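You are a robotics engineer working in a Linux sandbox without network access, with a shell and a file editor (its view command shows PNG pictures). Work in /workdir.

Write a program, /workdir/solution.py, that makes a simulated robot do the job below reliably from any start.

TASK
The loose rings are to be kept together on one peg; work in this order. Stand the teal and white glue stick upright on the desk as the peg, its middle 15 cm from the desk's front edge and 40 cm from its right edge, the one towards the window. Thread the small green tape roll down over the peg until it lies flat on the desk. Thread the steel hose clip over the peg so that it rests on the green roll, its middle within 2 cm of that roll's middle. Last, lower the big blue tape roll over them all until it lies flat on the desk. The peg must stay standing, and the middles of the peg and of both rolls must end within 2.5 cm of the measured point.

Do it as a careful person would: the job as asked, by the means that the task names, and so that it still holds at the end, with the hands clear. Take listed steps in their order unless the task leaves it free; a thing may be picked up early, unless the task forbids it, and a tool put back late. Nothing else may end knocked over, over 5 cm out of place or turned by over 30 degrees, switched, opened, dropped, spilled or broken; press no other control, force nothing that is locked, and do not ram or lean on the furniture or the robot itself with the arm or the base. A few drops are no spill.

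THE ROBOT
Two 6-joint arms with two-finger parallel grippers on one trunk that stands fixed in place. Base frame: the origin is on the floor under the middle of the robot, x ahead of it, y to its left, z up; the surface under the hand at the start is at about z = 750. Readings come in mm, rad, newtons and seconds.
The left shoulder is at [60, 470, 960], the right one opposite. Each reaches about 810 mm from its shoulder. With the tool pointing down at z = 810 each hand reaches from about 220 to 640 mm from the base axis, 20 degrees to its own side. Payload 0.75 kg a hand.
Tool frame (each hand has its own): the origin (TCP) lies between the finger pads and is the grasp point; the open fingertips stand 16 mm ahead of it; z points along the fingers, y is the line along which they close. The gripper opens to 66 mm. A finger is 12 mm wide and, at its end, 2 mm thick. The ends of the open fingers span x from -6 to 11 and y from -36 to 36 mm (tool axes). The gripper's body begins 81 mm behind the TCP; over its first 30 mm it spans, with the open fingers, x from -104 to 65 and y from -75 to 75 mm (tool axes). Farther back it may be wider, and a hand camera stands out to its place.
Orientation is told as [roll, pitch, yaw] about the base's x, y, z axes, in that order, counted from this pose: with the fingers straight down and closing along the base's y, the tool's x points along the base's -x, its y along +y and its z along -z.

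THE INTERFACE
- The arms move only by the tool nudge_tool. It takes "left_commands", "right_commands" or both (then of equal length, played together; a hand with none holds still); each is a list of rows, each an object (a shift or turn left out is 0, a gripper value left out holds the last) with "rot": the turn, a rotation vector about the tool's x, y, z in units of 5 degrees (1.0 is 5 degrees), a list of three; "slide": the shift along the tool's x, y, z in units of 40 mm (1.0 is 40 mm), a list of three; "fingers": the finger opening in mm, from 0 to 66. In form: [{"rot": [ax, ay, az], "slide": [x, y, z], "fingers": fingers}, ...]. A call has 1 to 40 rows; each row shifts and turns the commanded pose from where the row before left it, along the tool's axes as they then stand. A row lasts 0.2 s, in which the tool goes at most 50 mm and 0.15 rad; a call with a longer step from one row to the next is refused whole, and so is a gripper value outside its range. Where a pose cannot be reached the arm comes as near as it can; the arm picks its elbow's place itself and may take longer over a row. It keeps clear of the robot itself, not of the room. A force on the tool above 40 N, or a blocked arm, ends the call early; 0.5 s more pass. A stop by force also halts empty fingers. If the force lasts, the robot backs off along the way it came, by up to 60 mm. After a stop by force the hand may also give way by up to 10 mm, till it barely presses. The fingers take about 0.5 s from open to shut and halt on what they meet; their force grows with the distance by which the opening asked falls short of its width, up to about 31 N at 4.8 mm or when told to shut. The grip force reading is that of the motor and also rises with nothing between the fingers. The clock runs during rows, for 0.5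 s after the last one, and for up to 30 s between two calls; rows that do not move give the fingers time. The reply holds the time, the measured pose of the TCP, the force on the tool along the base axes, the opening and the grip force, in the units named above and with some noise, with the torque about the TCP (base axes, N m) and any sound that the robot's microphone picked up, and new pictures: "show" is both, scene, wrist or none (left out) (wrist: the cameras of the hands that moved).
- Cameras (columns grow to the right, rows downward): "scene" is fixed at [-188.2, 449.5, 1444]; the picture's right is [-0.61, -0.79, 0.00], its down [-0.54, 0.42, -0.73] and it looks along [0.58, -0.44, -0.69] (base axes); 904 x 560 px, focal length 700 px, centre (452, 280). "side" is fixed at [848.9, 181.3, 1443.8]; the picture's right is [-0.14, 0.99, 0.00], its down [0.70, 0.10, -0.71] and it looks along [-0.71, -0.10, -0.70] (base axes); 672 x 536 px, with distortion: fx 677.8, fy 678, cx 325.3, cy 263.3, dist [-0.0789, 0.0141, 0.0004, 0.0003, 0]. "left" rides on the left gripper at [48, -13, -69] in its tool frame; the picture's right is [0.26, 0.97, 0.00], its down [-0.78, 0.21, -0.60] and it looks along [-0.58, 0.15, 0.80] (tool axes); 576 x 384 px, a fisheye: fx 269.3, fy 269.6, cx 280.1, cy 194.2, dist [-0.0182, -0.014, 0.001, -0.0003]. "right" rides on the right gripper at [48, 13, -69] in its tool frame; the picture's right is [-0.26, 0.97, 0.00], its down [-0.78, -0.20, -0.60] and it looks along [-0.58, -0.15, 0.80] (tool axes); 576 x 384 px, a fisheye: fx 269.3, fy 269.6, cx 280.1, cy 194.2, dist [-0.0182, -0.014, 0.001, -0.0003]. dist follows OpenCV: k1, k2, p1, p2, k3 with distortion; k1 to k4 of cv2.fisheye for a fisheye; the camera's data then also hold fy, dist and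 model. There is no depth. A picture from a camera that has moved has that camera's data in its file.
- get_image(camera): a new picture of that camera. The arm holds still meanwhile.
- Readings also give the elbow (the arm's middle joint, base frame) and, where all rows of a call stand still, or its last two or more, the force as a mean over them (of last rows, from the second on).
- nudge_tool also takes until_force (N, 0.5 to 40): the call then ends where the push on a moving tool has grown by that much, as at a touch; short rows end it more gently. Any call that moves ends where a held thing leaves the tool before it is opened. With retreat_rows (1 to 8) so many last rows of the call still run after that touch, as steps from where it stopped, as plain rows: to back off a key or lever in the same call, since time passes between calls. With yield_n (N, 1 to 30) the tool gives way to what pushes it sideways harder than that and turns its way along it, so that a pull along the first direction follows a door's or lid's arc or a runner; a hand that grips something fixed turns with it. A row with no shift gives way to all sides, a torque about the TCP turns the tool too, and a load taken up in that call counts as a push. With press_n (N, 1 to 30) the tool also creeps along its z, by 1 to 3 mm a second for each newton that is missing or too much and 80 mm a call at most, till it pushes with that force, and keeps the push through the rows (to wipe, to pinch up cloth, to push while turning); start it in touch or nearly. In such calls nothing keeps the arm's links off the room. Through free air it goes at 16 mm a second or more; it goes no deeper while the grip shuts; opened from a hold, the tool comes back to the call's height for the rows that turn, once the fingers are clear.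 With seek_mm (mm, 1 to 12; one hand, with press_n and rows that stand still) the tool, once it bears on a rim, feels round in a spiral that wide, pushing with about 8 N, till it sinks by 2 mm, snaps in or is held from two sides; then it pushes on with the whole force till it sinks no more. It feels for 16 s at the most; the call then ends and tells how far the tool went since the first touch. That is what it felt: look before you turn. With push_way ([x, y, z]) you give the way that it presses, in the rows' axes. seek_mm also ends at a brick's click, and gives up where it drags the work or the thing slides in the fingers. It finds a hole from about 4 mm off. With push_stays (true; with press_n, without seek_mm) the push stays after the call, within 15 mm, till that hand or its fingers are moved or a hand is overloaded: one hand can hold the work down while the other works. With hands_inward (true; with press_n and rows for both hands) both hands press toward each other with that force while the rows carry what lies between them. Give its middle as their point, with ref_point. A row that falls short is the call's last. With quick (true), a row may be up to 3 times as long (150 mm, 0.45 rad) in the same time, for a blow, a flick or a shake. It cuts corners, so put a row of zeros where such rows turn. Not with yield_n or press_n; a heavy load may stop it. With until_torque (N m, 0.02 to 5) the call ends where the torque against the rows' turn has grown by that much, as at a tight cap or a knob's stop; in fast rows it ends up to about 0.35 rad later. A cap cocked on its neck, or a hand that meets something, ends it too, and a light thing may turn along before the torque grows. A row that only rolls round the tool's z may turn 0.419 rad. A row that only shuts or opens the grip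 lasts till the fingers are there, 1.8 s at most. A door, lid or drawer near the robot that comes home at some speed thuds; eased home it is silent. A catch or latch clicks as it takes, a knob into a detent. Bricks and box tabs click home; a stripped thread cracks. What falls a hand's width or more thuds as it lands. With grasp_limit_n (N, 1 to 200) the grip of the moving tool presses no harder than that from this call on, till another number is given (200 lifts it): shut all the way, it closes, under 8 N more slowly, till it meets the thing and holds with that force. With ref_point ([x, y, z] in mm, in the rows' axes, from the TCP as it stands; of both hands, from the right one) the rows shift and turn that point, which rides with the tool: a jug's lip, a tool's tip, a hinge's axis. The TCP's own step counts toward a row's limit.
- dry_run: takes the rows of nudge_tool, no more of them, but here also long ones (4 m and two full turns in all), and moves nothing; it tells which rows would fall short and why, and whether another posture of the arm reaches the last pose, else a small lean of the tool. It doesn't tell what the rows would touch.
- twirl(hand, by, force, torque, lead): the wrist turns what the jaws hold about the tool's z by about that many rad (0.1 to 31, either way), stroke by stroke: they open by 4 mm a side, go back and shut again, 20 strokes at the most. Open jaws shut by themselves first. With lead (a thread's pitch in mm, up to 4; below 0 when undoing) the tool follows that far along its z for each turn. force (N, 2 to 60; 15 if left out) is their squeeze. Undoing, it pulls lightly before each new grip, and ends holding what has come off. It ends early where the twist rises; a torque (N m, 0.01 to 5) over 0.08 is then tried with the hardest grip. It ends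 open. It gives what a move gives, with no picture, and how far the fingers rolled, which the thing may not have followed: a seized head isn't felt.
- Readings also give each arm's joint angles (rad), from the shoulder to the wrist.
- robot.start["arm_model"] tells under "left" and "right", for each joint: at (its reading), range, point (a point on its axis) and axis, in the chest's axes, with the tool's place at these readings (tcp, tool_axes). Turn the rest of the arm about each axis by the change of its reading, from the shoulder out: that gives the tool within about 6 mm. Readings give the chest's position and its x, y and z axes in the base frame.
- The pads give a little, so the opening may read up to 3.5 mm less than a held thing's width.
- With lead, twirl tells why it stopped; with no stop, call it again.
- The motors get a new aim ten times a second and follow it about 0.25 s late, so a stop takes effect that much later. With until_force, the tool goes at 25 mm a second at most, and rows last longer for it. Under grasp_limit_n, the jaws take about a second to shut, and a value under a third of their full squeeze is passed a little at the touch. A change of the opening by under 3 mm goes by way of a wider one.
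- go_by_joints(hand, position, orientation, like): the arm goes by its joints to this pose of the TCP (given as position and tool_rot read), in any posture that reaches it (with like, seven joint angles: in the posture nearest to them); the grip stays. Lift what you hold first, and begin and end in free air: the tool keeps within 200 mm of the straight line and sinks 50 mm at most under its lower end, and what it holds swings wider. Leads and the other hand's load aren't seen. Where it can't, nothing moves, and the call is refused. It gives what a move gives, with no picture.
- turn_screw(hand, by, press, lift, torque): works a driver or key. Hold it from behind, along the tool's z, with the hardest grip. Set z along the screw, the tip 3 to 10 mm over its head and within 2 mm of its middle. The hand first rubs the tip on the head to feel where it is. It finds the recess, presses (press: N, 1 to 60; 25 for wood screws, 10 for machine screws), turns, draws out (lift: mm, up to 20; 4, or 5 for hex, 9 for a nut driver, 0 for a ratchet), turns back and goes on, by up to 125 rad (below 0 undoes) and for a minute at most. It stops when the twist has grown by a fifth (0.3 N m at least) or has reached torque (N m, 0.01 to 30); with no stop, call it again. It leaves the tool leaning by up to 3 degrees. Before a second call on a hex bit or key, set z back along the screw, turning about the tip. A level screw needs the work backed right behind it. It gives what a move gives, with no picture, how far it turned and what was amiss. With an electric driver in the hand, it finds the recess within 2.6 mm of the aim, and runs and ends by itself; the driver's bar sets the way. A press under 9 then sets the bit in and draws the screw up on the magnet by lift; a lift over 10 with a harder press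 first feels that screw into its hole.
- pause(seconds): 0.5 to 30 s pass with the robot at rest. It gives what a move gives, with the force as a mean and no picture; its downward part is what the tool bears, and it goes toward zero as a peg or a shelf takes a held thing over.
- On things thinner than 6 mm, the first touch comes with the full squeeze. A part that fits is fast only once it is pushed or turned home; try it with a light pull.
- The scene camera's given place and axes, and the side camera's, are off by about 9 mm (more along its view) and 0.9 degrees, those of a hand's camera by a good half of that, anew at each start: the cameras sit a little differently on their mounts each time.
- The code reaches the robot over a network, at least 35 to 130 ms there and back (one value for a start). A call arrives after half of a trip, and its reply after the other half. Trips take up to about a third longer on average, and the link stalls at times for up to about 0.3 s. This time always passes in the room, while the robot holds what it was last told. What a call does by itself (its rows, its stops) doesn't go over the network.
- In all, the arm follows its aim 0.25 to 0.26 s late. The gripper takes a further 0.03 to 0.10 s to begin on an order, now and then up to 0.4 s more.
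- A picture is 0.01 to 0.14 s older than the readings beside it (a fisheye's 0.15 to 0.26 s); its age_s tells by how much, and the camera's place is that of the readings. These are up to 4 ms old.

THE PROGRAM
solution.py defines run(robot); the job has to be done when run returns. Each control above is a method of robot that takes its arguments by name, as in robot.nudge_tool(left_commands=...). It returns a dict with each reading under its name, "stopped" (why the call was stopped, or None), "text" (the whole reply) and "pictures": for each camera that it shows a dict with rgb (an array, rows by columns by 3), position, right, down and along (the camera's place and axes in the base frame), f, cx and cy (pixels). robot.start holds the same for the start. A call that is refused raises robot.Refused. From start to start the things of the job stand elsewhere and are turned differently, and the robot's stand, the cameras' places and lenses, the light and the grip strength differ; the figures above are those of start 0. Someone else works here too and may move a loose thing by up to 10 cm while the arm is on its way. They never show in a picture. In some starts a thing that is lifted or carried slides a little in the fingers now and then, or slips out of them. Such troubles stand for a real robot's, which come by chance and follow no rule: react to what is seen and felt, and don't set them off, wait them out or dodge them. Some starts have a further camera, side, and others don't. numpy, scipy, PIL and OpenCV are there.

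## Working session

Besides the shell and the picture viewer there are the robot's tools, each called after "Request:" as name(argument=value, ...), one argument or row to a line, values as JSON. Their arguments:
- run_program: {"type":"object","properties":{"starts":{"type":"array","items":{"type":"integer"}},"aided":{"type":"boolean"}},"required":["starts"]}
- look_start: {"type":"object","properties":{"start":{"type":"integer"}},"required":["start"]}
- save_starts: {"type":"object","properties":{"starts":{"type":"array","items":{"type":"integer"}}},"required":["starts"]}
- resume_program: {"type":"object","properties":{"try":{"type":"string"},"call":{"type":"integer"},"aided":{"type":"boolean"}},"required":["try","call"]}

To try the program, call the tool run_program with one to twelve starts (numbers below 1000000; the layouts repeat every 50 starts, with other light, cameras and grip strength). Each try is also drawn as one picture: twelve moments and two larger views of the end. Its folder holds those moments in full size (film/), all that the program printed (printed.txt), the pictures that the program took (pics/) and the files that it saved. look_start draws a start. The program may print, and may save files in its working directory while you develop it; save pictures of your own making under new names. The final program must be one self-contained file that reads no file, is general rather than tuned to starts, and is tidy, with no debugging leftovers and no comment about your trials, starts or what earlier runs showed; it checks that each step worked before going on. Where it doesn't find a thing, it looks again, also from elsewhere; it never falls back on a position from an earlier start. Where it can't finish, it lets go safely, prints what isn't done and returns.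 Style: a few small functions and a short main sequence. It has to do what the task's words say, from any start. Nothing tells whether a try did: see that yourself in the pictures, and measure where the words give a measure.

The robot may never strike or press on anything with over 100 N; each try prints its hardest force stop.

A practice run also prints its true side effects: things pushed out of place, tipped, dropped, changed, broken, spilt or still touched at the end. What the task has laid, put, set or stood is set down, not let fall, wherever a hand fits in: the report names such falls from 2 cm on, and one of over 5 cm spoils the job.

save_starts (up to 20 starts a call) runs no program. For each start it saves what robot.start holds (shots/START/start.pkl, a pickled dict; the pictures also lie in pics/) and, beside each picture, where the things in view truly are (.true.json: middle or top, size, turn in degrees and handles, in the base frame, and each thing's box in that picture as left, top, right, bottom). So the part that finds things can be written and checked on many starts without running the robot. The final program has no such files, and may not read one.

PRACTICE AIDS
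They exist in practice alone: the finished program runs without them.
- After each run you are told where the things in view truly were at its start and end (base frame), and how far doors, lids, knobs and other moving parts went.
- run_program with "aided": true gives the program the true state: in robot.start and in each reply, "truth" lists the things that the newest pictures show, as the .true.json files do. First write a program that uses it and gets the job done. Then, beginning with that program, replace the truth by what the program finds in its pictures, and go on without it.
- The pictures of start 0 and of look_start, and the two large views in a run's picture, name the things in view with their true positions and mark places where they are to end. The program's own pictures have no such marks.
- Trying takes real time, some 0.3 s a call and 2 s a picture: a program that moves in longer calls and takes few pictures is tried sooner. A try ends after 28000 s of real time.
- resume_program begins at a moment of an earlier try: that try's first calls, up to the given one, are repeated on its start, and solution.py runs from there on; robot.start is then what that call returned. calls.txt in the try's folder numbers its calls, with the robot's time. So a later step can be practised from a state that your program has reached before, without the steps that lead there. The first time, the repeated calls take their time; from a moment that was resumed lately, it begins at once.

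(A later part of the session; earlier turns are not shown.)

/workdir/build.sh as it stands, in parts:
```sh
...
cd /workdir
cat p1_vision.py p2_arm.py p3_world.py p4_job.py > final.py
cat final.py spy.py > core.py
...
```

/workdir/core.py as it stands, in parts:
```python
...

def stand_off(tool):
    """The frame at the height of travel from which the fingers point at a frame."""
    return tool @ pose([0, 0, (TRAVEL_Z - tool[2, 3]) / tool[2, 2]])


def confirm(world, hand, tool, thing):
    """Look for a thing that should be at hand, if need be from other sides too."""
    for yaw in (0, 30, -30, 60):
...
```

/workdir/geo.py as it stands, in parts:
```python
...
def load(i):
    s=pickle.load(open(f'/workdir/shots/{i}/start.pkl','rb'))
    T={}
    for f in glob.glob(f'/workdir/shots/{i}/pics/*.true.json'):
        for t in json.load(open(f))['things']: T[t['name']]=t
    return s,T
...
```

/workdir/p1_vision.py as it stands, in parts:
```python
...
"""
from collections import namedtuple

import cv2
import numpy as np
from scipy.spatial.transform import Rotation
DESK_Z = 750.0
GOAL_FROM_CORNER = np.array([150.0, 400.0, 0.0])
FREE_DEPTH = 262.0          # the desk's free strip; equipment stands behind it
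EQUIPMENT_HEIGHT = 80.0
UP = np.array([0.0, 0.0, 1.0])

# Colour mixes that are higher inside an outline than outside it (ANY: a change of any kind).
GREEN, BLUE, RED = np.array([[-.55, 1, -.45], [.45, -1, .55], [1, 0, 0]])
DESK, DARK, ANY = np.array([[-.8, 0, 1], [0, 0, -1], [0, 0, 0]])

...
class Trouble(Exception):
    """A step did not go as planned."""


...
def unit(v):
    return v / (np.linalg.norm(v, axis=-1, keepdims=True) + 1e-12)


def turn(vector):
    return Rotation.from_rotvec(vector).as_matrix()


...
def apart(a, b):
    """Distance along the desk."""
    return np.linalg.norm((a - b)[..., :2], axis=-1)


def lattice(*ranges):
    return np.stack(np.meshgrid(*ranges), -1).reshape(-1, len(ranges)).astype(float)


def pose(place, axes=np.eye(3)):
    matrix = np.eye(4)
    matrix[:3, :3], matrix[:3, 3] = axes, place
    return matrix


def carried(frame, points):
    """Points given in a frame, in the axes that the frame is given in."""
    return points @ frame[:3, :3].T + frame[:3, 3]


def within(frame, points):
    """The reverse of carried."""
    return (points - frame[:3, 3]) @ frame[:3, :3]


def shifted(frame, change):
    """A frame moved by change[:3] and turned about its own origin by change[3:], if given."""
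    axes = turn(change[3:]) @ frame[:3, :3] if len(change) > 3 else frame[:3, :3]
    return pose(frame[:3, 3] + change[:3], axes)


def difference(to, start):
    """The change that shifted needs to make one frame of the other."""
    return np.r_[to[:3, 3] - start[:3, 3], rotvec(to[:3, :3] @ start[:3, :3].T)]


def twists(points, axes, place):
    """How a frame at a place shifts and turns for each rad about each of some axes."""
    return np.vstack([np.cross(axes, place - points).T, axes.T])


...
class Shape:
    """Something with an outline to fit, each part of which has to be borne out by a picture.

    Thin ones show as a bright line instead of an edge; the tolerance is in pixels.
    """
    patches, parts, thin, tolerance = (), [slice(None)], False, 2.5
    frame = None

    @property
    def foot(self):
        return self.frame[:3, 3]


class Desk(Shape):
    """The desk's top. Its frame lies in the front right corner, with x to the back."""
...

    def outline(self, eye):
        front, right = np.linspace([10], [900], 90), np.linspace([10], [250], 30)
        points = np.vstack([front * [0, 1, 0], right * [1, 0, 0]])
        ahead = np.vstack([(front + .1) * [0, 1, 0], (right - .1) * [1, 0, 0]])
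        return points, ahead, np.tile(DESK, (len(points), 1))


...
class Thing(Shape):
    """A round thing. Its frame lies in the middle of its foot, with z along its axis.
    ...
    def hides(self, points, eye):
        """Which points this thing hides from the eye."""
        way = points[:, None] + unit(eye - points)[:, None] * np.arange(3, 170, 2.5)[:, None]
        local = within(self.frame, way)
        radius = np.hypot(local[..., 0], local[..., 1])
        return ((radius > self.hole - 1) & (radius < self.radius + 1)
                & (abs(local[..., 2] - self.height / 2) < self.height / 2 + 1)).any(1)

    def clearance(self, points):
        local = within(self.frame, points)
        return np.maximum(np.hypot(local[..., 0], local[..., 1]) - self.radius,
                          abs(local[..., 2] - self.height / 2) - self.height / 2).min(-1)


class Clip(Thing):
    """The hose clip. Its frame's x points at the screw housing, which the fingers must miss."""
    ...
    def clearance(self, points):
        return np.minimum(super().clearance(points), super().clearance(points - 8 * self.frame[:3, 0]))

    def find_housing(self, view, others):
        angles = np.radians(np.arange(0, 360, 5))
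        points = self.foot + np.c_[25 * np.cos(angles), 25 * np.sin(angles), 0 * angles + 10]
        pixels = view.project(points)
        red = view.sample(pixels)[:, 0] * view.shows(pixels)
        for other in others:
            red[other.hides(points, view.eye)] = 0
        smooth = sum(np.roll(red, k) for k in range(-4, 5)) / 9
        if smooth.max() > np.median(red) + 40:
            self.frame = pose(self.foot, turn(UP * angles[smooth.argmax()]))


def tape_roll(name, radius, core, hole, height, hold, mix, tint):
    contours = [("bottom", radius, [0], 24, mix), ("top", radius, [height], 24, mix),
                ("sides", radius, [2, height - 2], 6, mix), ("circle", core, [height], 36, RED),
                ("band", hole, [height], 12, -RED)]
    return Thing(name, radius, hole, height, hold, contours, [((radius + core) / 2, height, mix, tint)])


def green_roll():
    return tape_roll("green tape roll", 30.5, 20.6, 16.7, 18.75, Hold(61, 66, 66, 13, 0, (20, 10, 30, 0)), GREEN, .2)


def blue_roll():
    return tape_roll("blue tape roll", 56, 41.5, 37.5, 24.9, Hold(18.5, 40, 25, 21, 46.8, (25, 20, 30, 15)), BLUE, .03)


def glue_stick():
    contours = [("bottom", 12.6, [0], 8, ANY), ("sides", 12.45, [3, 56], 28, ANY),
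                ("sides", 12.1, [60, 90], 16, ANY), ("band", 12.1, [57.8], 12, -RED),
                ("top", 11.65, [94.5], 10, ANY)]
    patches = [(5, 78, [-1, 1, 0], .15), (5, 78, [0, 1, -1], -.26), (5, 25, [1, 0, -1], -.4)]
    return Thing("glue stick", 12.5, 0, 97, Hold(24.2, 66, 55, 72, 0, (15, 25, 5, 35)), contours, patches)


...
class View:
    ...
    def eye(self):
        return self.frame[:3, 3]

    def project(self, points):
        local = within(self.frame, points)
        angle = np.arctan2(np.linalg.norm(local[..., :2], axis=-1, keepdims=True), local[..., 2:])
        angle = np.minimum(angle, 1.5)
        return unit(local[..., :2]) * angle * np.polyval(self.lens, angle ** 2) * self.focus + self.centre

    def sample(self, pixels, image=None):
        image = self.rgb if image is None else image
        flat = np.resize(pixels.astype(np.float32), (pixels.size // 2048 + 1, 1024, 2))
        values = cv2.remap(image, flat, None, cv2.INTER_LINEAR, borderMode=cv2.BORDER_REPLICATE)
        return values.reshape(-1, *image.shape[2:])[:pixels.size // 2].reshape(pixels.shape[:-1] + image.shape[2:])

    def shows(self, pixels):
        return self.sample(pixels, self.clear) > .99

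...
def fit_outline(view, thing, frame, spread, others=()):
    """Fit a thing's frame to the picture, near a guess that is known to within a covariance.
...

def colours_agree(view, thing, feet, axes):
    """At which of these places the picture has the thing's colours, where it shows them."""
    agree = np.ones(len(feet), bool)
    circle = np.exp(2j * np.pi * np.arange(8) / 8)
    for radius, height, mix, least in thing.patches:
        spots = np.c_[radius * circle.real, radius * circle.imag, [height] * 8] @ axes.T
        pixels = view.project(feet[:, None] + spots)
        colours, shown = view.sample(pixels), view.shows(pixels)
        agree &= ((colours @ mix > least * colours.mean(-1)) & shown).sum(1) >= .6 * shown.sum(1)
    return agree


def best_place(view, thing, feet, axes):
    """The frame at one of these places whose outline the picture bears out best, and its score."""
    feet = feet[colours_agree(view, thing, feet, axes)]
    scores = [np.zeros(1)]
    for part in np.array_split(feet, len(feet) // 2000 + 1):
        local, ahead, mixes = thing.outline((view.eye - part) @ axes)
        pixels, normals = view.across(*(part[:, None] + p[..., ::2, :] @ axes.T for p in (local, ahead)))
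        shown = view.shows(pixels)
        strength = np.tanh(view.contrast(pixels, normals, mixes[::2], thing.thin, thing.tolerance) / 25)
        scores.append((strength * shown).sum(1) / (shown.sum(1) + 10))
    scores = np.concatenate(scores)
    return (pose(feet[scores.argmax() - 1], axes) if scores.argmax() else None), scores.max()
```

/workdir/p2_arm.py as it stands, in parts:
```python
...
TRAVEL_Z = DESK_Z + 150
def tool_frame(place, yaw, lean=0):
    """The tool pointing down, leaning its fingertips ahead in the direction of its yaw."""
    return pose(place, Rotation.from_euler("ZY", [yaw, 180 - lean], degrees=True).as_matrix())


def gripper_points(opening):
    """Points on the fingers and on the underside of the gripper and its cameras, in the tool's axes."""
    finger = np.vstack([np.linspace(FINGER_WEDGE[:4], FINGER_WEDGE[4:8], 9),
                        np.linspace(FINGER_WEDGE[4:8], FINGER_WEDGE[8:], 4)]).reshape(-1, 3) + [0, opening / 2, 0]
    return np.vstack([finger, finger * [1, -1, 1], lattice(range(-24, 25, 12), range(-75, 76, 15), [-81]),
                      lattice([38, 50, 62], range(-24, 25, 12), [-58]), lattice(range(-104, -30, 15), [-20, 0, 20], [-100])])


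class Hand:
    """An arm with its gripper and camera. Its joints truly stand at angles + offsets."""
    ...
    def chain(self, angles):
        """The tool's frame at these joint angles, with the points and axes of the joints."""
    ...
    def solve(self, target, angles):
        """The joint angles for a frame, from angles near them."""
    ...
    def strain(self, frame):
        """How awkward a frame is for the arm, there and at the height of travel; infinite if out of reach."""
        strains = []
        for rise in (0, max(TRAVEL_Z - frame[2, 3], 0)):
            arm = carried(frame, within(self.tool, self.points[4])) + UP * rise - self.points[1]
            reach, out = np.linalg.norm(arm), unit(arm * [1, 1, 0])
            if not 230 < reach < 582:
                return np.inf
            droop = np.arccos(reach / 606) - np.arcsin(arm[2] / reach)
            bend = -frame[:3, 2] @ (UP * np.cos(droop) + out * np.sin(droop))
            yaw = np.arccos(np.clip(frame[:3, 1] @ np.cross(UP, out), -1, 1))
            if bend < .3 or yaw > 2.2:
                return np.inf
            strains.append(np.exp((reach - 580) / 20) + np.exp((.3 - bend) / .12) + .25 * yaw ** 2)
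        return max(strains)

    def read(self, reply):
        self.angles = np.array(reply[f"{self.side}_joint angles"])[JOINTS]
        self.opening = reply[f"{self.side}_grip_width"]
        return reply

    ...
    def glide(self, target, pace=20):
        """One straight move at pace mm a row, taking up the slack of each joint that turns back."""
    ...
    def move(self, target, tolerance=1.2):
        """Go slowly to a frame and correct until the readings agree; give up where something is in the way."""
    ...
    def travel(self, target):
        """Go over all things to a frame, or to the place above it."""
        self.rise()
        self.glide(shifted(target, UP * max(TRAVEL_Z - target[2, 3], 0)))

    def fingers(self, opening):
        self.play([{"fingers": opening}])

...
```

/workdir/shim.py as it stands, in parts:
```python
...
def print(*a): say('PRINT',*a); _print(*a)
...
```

View /workdir/tmp/a.png

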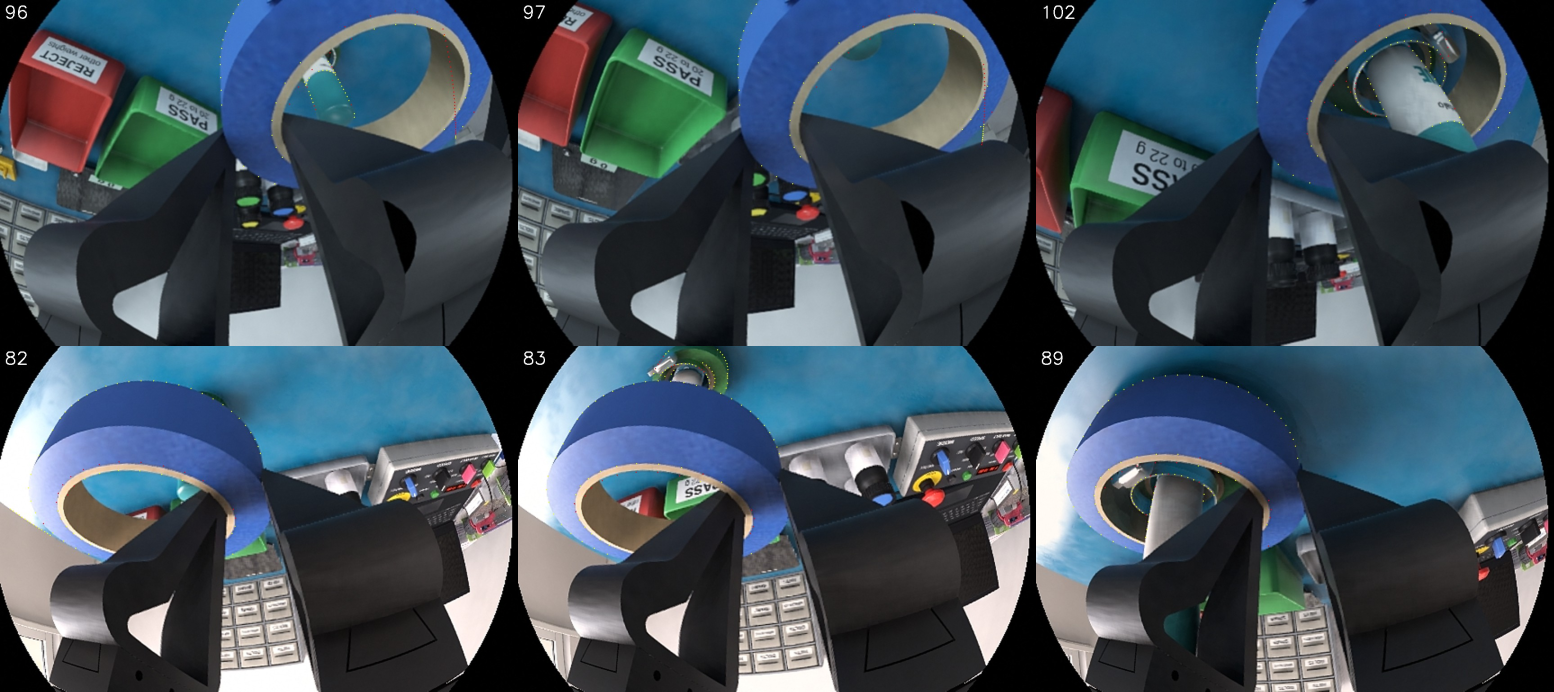

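```bash
cd /workdir && mkdir -p old && for f in p1_vision p2_arm p3_world p4_job; do cp $f.py old/${f}_014.py; done && python3 - <<'E'
def sub(f,a,b):
    s=open(f).read(); assert s.count(a)==1,(f,a,s.count(a)); open(f,'w').write(s.replace(a,b))
f='p1_vision.py'
sub(f,'''GREEN, BLUE, RED = np.array([[-.55, 1, -.45], [.45, -1, .55], [1, 0, 0]])
DESK, DARK, ANY = np.array([[-.8, 0, 1], [0, 0, -1], [0, 0, 0]])''','''GREEN, BLUE, RED, CARD = np.array([[-.55, 1, -.45], [.45, -1, .55], [1, 0, 0], [1, -.3, -.5]])
DESK, DARK, ANY = np.array([[-.8, 0, 1], [0, 0, -1], [0, 0, 0]])''')
sub(f,'("circle", core, [height], 36, RED)','("circle", core, [height], 36, CARD)')
sub(f,'''        way = points[:, None] + unit(eye - points)[:, None] * np.arange(3, 170, 2.5)[:, None]
        local = within(self.frame, way)
''','''        sight = unit(eye - points)
        nearest = ((carried(self.frame, UP * self.height / 2) - points) * sight).sum(1)
        steps = np.maximum(nearest[:, None] + np.arange(-60, 61, 2.5), 3)
        local = within(self.frame, points[:, None] + sight[:, None] * steps[..., None])
''')
s=open(f).read(); a,b=s.index('def colours_agree'),s.index('def best_place')
s=s[:a]+'''def with_colours(view, thing, feet, axes):
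    """Those of these places where the picture shows the thing's colours."""
    circle = np.exp(2j * np.pi * np.arange(8) / 8)
    for radius, height, mix, least in thing.patches:
        spots = np.c_[radius * circle.real, radius * circle.imag, [height] * 8] @ axes.T
        pixels = view.project(feet[:, None] + spots)
        colours, shown = view.sample(pixels), view.shows(pixels)
        agreeing = ((colours @ mix > least * colours.mean(-1)) & shown).sum(1)
        feet = feet[agreeing >= np.maximum(.6 * shown.sum(1), 2)]
    return feet


'''+s[b:]
s=s.replace("feet = feet[colours_agree(view, thing, feet, axes)]","feet = with_colours(view, thing, feet, axes)")
s=s.replace("patches = [(5, 78, [-1, 1, 0], .15), (5, 78, [0, 1, -1], -.26), (5, 25, [1, 0, -1], -.4)]","patches = [(5, 25, [1, 0, -1], -.4), (5, 78, [-1, 1, 0], .15), (5, 78, [0, 1, -1], -.26)]")
s=s.replace('''        if smooth.max() > np.median(red) + 40:
            self.frame = pose(self.foot, turn(UP * angles[smooth.argmax()]))''','''        axes = turn(UP * angles[smooth.argmax()])
        if smooth.max() > np.median(red) + 40 and axes[:, 0] @ self.frame[:3, 0] < .96:
            self.frame = pose(self.foot, axes)''')
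open(f,'w').write(s)
E
cat > p3_world.py <<'E'


# ---------------------------------------------------------------- what is known

OFFSET_SPREAD = [.02, .02, .02, .05, .05, .05]
SIGHT_NOISE = [.5, .5, .5, .008, .008, .008]
SIGHT_RANGE = 340

# Where the hands look for things: the distances from the desk's front and right edge, and the yaw.
POSTS = [(110, 300, 80), (110, 380, 0), (70, 580, -20), (110, 740, -40), (70, 780, -20), (110, 580, -40),
         (190, 820, 60), (110, 660, 0), (70, 540, 60), (150, 900, 40), (30, 420, 0), (150, 260, 40),
         (70, 220, 20), (110, 180, -20), (30, 140, 80)]


def lying(heading):
    """The axes of a thing that lies on its side and points that way."""
    return tool_frame(0, heading, 90)[:3, :3]


class World:
    """The desk, the things and the arms' joint offsets, with one covariance for them all."""

    def __init__(self, robot):
        self.hands = self.left, self.right = Hand(robot, "left"), Hand(robot, "right")
        self.things = self.peg, self.green, self.clip, self.blue = glue_stick(), green_roll(), Clip(), blue_roll()
        self.desk, self.posts = Desk(), cycle(POSTS)
        owners = [*self.hands, self.desk, *self.things]
        self.slots = {owner: slice(6 * k, 6 * k + 6) for k, owner in enumerate(owners)}
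        self.covariance = np.zeros((6 * len(owners),) * 2)
        self.looked_at = {hand: hand.angles for hand in self.hands}
        for hand in self.hands:
            self.loosen(hand, OFFSET_SPREAD)

    @property
    def goal(self):
        return carried(self.desk.frame, GOAL_FROM_CORNER)

    def others(self, thing):
        return [other for other in self.things if other is not thing and other.frame is not None]

    def loosen(self, owner, spread):
        self.covariance[self.slots[owner], self.slots[owner]] += np.diag(np.square(spread))

    def put(self, thing, frame, doubt):
        """Forget where a thing was; it is now at a frame, give or take a doubt along the desk."""
        thing.frame = frame
        self.covariance[self.slots[thing]] = self.covariance[:, self.slots[thing]] = 0
        self.loosen(thing, [doubt, doubt, .3, .003, .003, .02 if thing.upright else .1])

    def sight(self, hand, view, thing, least_visible=.15):
        """Fit a thing where it is believed to be, and learn from that.

        True if it is there, False if it plainly is not, None if the picture does not tell.
        """
        _, points, axes = hand.chain(hand.angles + hand.offsets)
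        slopes = np.zeros((6, len(self.covariance)))
        slopes[:, self.slots[thing]], slopes[:, self.slots[hand]] = np.eye(6), -twists(points, axes, thing.foot)
        ray = np.r_[thing.foot - view.eye, 0, 0, 0] * .008
        spread = slopes @ self.covariance @ slopes.T + np.diag(SIGHT_NOISE) ** 2 + np.outer(ray, ray)
        frame, left, visible, matched = fit_outline(view, thing, thing.frame, spread, self.others(thing))
        if visible < least_visible or matched < (.6 if visible > .35 else .75):
            return False if visible > .5 and matched < .3 else None
        gain = self.covariance @ slopes.T @ np.linalg.inv(spread)
        change = gain @ difference(frame, thing.frame)
        self.covariance -= gain @ (spread - left) @ gain.T
        for owner, slot in self.slots.items():
            if owner in self.hands:
                owner.offsets = owner.offsets + change[slot]
            elif owner.frame is not None:
                owner.frame = shifted(owner.frame, change[slot])
        view.frame = hand.frame @ hand.mount
        if thing is self.clip and visible > .8 and thing.foot[2] < DESK_Z + 5:
            thing.find_housing(view, self.others(thing))
        return True

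    def follow(self, hand, view):
        """See how the held thing now sits in the fingers, in which it may have slid."""
        thing, axes = hand.load, hand.frame[:3, :3]
        thing.frame = hand.frame @ hand.grip
        slides = lattice(range(-14, 15), [0], range(-14, 15)) @ axes.T
        slid, _ = best_place(view, thing, thing.foot + slides, thing.frame[:3, :3])
        root, least = np.kron(np.eye(2), axes) * [3, 1, 3, .02, .04, .02], .45
        for guess in [thing.frame] + [slid] * (slid is not None):
            frame, _, visible, matched = fit_outline(view, thing, guess, root @ root.T, self.others(thing))
            if visible > .2 and matched > least:
                thing.frame, hand.grip, least = frame, np.linalg.solve(hand.frame, frame), matched + .1

    def places(self, view, thing):
        """Where a thing might stand in a picture: on the desk, beside the others or nested with them."""
        reach = np.arange(-SIGHT_RANGE, SIGHT_RANGE, 8 if thing is self.desk else 2)
        feet = lattice(reach, reach, [DESK_Z]) + view.eye * [1, 1, 0]
        feet = feet[np.linalg.norm(feet - view.eye, axis=1) < SIGHT_RANGE]
        if thing is self.desk:
            return feet
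        depth, along, _ = within(self.desk.frame, feet).T
        feet = feet[(depth > 0) & (depth < FREE_DEPTH + 20) & (along > 0)
                    & (unit(feet - view.eye) @ view.frame[:3, 2] > .5)
                    & (apart(feet, view.eye) > 35 * (thing is self.peg))]
        for other in self.others(thing):
            feet = feet[(apart(feet, other.foot) > other.radius + thing.radius - 8)
                        | (apart(feet, other.foot) < 11) & other.placed]
            if (thing, other) == (self.clip, self.green):
                feet[apart(feet, other.foot) < 11, 2] += other.height
        return feet

    def search(self, hand, view, thing):
        """Look for a thing anywhere in the picture; a peg that was lost may also lie on its side."""
        feet = self.places(view, thing)
        guesses = [best_place(view, thing, feet, np.eye(3))]
        if thing is self.peg and thing.known:
            guesses += [best_place(view, thing, feet + UP * thing.radius, lying(way)) for way in range(0, 360, 6)]
        frame, score = max(guesses, key=lambda guess: guess[1])
        if score < .3:
            return False
        before = thing.frame, self.covariance.copy()
        self.put(thing, frame, 25)
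        if self.sight(hand, view, thing, .3):
            thing.known = True
            return True
        thing.frame, self.covariance = before
        return False

    def look(self, hand, *wanted):
        """Take a picture and give the things seen in it. Wanted ones and those that have gone are searched for."""
        view, seen, wanted = hand.view(), [], list(wanted)
        if not hand.calibrated:
            return seen
        self.loosen(hand, .001 + .006 * abs(hand.angles - self.looked_at[hand]))
        self.looked_at[hand] = hand.angles
        if hand.load:
            self.follow(hand, view)
        if self.desk.frame is not None and self.sight(hand, view, self.desk):
            seen.append(self.desk)
        for thing in self.others(hand.load):
            self.loosen(thing, [.2, .2, 0, 0, 0, 0])
            there = self.sight(hand, view, thing) if np.linalg.norm(thing.foot - view.eye) < SIGHT_RANGE else None
            if there:
                seen.append(thing)
            elif there is False:
                thing.frame = None
                wanted += [thing] * (thing not in wanted)
        return seen + [thing for thing in wanted if thing not in seen and self.search(hand, view, thing)]
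E
cat > p4_job.py <<'E'


# ---------------------------------------------------------------- looking around

PARKED = {"left": tool_frame([300, 380, 980], -20), "right": tool_frame([300, -380, 980], 20)}
CORNER_POSTS = [(350, -330, -70), (340, -400, -50), (400, -300, -80), (400, -430, -90)]


def park(hand):
    if apart(hand.frame[:3, 3], PARKED[hand.side][:3, 3]) > 40:
        hand.travel(PARKED[hand.side])


def visit(world, hand, frame, opening=66):
    """Send an empty hand to a frame, with the other one out of its way."""
    park(world.left if hand is world.right else world.right)
    hand.travel(frame)
    if abs(hand.opening - opening) > 2:
        hand.fingers(opening)


def find_desk(world):
    """Find the desk's corner, and confirm it from another post."""
    for x, y, yaw in CORNER_POSTS * 2:
        visit(world, world.right, tool_frame([x, y, TRAVEL_Z + 20], yaw))
        if world.desk.frame is not None and world.desk in world.look(world.right):
            return
        world.desk.frame = None
        world.look(world.right, world.desk)
    raise Hopeless("the desk's corner was not found")


def find_things(world):
    """Look from one post after the other till no thing is missing."""
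    for _ in range(2 * len(POSTS)):
        missing = [thing for thing in (world.blue, world.green, world.peg, world.clip) if thing.frame is None]
        if not missing:
            return
        depth, along, yaw = next(world.posts)
        hand = world.right if along < 480 else world.left
        visit(world, hand, tool_frame(carried(world.desk.frame, np.array([depth, along, TRAVEL_Z - DESK_Z])), yaw))
        world.look(hand, *missing)
    raise Hopeless(f"the {missing[0].name} was not found")


def confirm(world, hand, tool, thing):
    """Look at a thing that the hand has left at the tool's frame, from other sides too if need be."""
    for yaw in np.radians([0, 30, -30, 60, -60]):
        turned = shifted(tool, np.r_[0, 0, 0, UP * yaw])
        if yaw == 0 or hand.strain(turned) < np.inf:
            hand.travel(stand_off(turned))
            if thing in world.look(hand, thing):
                return
    thing.frame = None
    raise Trouble(f"the {thing.name} is not where it was put")


# ---------------------------------------------------------------- planning

PINCH = np.array([4.0, 0.0, 10.0])      # the middle of the pads' contact, in the tool's axes
LEANS_ON_LYING = (45, -45, 55, -55, 35, -35, 90, -90)

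# A way to move a thing: by which hand, and the tool's frames for taking it and for setting it down.
Way = namedtuple("Way", "hand take give")


def grips(thing):
    """The tool's frames on a thing, in the thing's frame, each with a cost."""
    hold = thing.hold
    for rank, lean in enumerate(hold.leans if thing.upright else LEANS_ON_LYING):
        for side in {hold.radius, -hold.radius}:
            yield rank * .15, tool_frame([0, side, hold.height], 0, lean) @ pose(-PINCH)


def best_turn(world, hand, thing, frame, grip, opening, yaws=Thing.yaws):
    """Turn a grip round a thing at a frame; gives the least cost, by room and reach, and the tool's frame."""
    tools = np.array([frame @ pose(0, turn(UP * np.radians(yaw))) @ grip for yaw in yaws])
    points = np.array([carried(tool, gripper_points(opening)) for tool in tools])
    depth, _, height = within(world.desk.frame, points).T
    room = np.array([np.maximum(FREE_DEPTH - depth, height - EQUIPMENT_HEIGHT).min(0)]
                    + [other.clearance(points) for other in world.others(thing)])
    costs = np.where((room > 0) & (points[..., 2].min(1) > DESK_Z), 3 * np.exp(-abs(room) / 7), np.inf).sum(0)
    costs += [hand.strain(tool) for tool in tools]
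    return costs.min(), tools[costs.argmin()]


def plan(world, hands, thing, target):
    """The best way for one of these hands to bring a thing to a frame; None if there is none."""
    best, least = None, np.inf
    for hand in hands:
        for cost, grip in grips(thing):
            to_take, take = best_turn(world, hand, thing, thing.frame, grip, thing.hold.before, thing.yaws)
            to_give, give = best_turn(world, hand, thing, target, grip, thing.hold.width)
            cost += to_take + to_give + .1 * hand.strain(shifted(take, difference(give, take) / 2))
            if cost < least:
                best, least = Way(hand, take, give), cost
    return best


def free_spots(world, thing, hands):
    """Empty places on the desk for a thing, the roomiest and easiest to reach for these hands first."""
    places = lattice(np.arange(thing.radius + 20, FREE_DEPTH - thing.radius - 20, 15), range(100, 900, 15), [0])
    spots = carried(world.desk.frame, places)
    room = apart(spots, world.goal) - (world.green if thing in (world.peg, world.blue) else world.blue).radius
    for other in world.others(thing):
        room = np.minimum(room, other.clearance(spots[:, None]))
    room -= thing.radius
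    reach = np.max([apart(spots, hand.points[1]) for hand in hands], 0)
    order = np.argsort(3 * np.exp(-room / 15) + np.exp((reach - 620) / 30) + 4 * np.exp(-places[:, 0] / 30))
    return spots[order[room[order] > 10]][:80:8]


def stopovers(world, thing):
    """Frames in which to leave a thing for the time being; a lying peg may have to be turned round first."""
    spots = free_spots(world, thing, world.hands)
    yield from (pose(spot) for spot in spots)
    if not thing.upright:
        for spot in spots:
            for heading in (180, 220, 140, 260, 100):
                target = pose(spot + UP * thing.radius, lying(heading))
                target[:3, 3] -= target[:3, 2] * thing.height / 2
                axis = carried(target, np.linspace(0, thing.height)[:, None] * UP)
                if all(other.clearance(axis) > thing.radius + 10 for other in world.others(thing)):
                    yield target


# ---------------------------------------------------------------- handling

def pick(world, hand, thing, tool):
    """Come down on a thing with open fingers, looking at each step, grip it and lift it."""
    planned, grip = thing.frame, np.linalg.solve(thing.frame, tool)
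    visit(world, hand, stand_off(tool), thing.hold.before)
    for height in (120, 70, 40, 22, 0, None):
        if thing not in world.look(hand, thing):
            thing.frame = None
            raise Trouble(f"the {thing.name} is not where it was")
        moved = difference(thing.frame, planned)
        if np.linalg.norm(moved[:3]) > 12 or np.linalg.norm(moved[3:]) > .35:
            raise Trouble(f"the {thing.name} lies otherwise than planned")
        if height == 120:
            hand.travel(thing.frame @ grip)
        elif height is not None:
            hand.move(shifted(thing.frame @ grip, UP * height), 1.2 + height / 40)
    grip = np.linalg.solve(hand.frame, thing.frame)
    grip[1, 3] = np.sign(grip[1, 3]) * thing.hold.radius
    hand.fingers(0)
    if not -5 < hand.opening - thing.hold.width < 3:
        hand.fingers(thing.hold.before)
        raise Trouble(f"the fingers missed the {thing.name}")
    hand.load, hand.grip, thing.placed = thing, grip, False
    world.look(hand)
    hand.rise()


def level(hand, tool, target):
    """A frame near the tool's that has the held thing's foot and axis where a target's are."""
    axes = turn(np.cross((tool @ hand.grip)[:3, 2], target[:3, 2])) @ tool[:3, :3]
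    return pose(target[:3, 3] - axes @ hand.grip[:3, 3], axes)


def lower(world, hand, tool, target):
    """Lower the held thing, looking at each step, till it bears on its target."""
    thing = hand.load
    for height in DESK_Z + np.array([106, 88, 60, 38, 24, 10]):
        if target()[2, 3] + 4 < height < (hand.frame @ hand.grip)[2, 3]:
            world.look(hand)
            hand.move(level(hand, tool, shifted(target(), UP * (height - target()[2, 3]))))
    world.look(hand)
    for _ in range(3):
        if hand.glide(level(hand, tool, shifted(target(), -2.5 * UP)), 4)[2] < 3.5:
            break
    world.look(hand)
    if thing.foot[2] > target()[2, 3] + 3.5 or thing.frame[:3, 2] @ target()[:3, 2] < np.cos(.12):
        raise Trouble(f"the {thing.name} does not come to rest")


def place(world, hand, tool, target):
    """Carry the held thing to a target, set it down, let go and see that it stays."""
    thing = hand.load
    hand.travel(tool)
    lower(world, hand, tool, target)
    resting = level(hand, hand.frame, target()) @ hand.grip
    resting[:2, 3] = thing.foot[:2]
    world.put(thing, resting, 2)
    hand.load = None
    hand.fingers(thing.hold.after)
    world.look(hand)
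    confirm(world, hand, tool, thing)


def set_aside(world, hand):
    """Put the held thing down on a free spot."""
    thing, grip = hand.load, np.linalg.inv(hand.grip)
    hand.rise()
    for spot in free_spots(world, thing, [hand]):
        cost, tool = best_turn(world, hand, thing, pose(spot), grip, thing.hold.width)
        if cost < np.inf:
            return place(world, hand, tool, lambda: pose(spot))
    raise Hopeless(f"there is no room for the {thing.name}")


# ---------------------------------------------------------------- the job

def seat_of(world, thing):
    """The frame where a thing belongs."""
    if thing is world.peg:
        return pose(world.goal)
    if thing is world.blue:
        return pose(world.green.foot)
    return pose(world.peg.foot + UP * world.green.height * (thing is world.clip))


def things_left(world):
    """The things that are still to be seated, in the task's order."""
    for index, thing in enumerate(world.things):
        if not thing.placed or thing.frame is None or not thing.upright \
                or np.linalg.norm(thing.foot - seat_of(world, thing)[:3, 3]) > 12:
            return world.things[index:]
    return ()


def advance(world, thing, *later):
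    """Bring a thing to its seat, or else clear the way or bring it within the right hand's reach."""
    def seat():
        if things_left(world)[0] is not thing:
            raise Trouble(f"the {things_left(world)[0].name} has left its place")
        return seat_of(world, thing)

    in_way = [ring for ring in later if apart(ring.foot, world.goal) < ring.radius + max(thing.radius, 25) + 10]
    way = None if in_way else plan(world, [world.right], thing, seat())
    if way:
        pick(world, way.hand, thing, way.take)
        place(world, way.hand, way.give, seat)
        thing.placed = True
        return
    thing = in_way[-1] if in_way else thing
    for target in stopovers(world, thing):
        way = plan(world, world.hands, thing, target)
        if way:
            pick(world, way.hand, thing, way.take)
            return place(world, way.hand, way.give, lambda: target)
    raise Hopeless(f"no hand can move the {thing.name}")


def work(world, refused):
    """Take step after step from the state that things are in, till all are seated."""
    for _ in range(MOST_STEPS):
        try:
            for hand in world.hands:
                if hand.load:
                    set_aside(world, hand)
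            find_things(world)
            if not things_left(world):
                return
            advance(world, *things_left(world))
        except (Trouble, refused) as trouble:
            print(f"Trying again: {trouble}.")
    raise Hopeless("too many steps went wrong")


def withdraw(world, refused):
    """Put down what is still held and take the hands away."""
    for hand in world.hands:
        with suppress(Trouble, Hopeless, refused):
            if hand.load:
                set_aside(world, hand)
        with suppress(Trouble, refused):
            if hand.load:
                hand.move(shifted(hand.frame, UP * (DESK_Z - (hand.frame @ hand.grip)[2, 3])))
        with suppress(Trouble, refused):
            if hand.load:
                opening, hand.load = hand.load.hold.after, None
                hand.fingers(opening)
            park(hand)


def run(robot):
    world = World(robot)
    try:
        find_desk(world)
        work(world, robot.Refused)
    except (Hopeless, Trouble, robot.Refused) as trouble:
        print(f"Giving up: {trouble}.")
    withdraw(world, robot.Refused)
    left = [thing.name for thing in things_left(world)]
    print(f"Not in place: {', '.join(left)}." if left else "The peg stands with all three rings on it.")
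E
python3 - <<'E'
def sub(f,a,b):
    s=open(f).read(); assert s.count(a)==1,(f,a,s.count(a)); open(f,'w').write(s.replace(a,b))
f='/workdir/p1_vision.py'
sub(f,'from collections import namedtuple\n','from collections import namedtuple\nfrom contextlib import suppress\nfrom itertools import cycle\n')
sub(f,'''    """A step did not go as planned."""
''','''    """A step did not go as planned and may be tried again."""


class Hopeless(Exception):
    """The job cannot be finished."""
''')
sub(f,'UP = np.array([0.0, 0.0, 1.0])\n','MOST_STEPS = 24\nUP = np.array([0.0, 0.0, 1.0])\n')
sub(f,'''    frame = None

    @property
    def foot(self):
        return self.frame[:3, 3]
''','''    frame, known, placed = None, False, False

    @property
    def foot(self):
        return self.frame[:3, 3]

    @property
    def upright(self):
        return self.frame[2, 2] > 0.9
''')
sub(f,'''    @property
    def upright(self):
        return self.frame[2, 2] > 0.9

    def outline(self, eye):
        """Contour''','''    def outline(self, eye):
        """Contour''')
f='/workdir/p2_arm.py'
sub(f,'''def gripper_points(''','''def stand_off(tool):
    """The frame at the height of travel from which the camera has a good view of where the tool is to be."""
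    rise, ahead = max(TRAVEL_Z - tool[2, 3], 0), tool[:3, 2] * [1, 1, 0]
    return shifted(tool, rise * (UP - ahead * (tool[2, 0] < 0)))


def gripper_points(''')
sub(f,'''there and at the height of travel; infinite if out of reach."""
        strains = []
        for rise in (0, max(TRAVEL_Z - frame[2, 3], 0)):
            arm = carried(frame, within(self.tool, self.points[4])) + UP * rise - self.points[1]
''','''there and on the way to it; infinite if out of reach."""
        strains = []
        for shift in (0, UP * max(TRAVEL_Z - frame[2, 3], 0), stand_off(frame)[:3, 3] - frame[:3, 3]):
            arm = carried(frame, within(self.tool, self.points[4])) + shift - self.points[1]
''')
E
cat t_plan.py
```

```text
from core import *
from geo import load
import time
class Rb: pass
def yl(T): return 'yaw %.0f lean %.0f'%(np.degrees(np.arctan2(-T[0,1],T[1,1])),np.degrees(np.arcsin(-T[2,0])))
for i in range(40):
    rb=Rb(); rb.start,T=load(i); SPY.truth=T; W=World(rb)
    try:
        for t in (W.desk,*W.things): t.frame=pose(true_foot(t))
    except Exception: print(i,'no truth'); continue
    W.clip.frame=pose(W.clip.foot,turn(UP*np.radians(T['hose clip']['yaw']-83)))
    out=[];t0=time.time()
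    import core
    def pick(w,h,t,tool): h.load=t; out.append('%s:%s %s'%(t.name[:4],h.side[0],yl(tool).replace('yaw ','').replace(' lean ','/')))
    def place(w,h,tool,seat): h.load.frame=pose(seat()); out.append('> %s %s;'%(yl(tool).replace('yaw ','').replace(' lean ','/'),'' if is_seated(w,h.load) else seat()[:2].round())); h.load=None
    core.pick,core.place=pick,place
    try:
        for k in range(10):
            thing=next((t for t in W.things if not is_seated(W,t)),None)
            if thing is None: break
            advance(W,thing)
    except Trouble as e: out.append(str(e))
    print(i,' '.join(out),'%.0fs'%(time.time()-t0))
```

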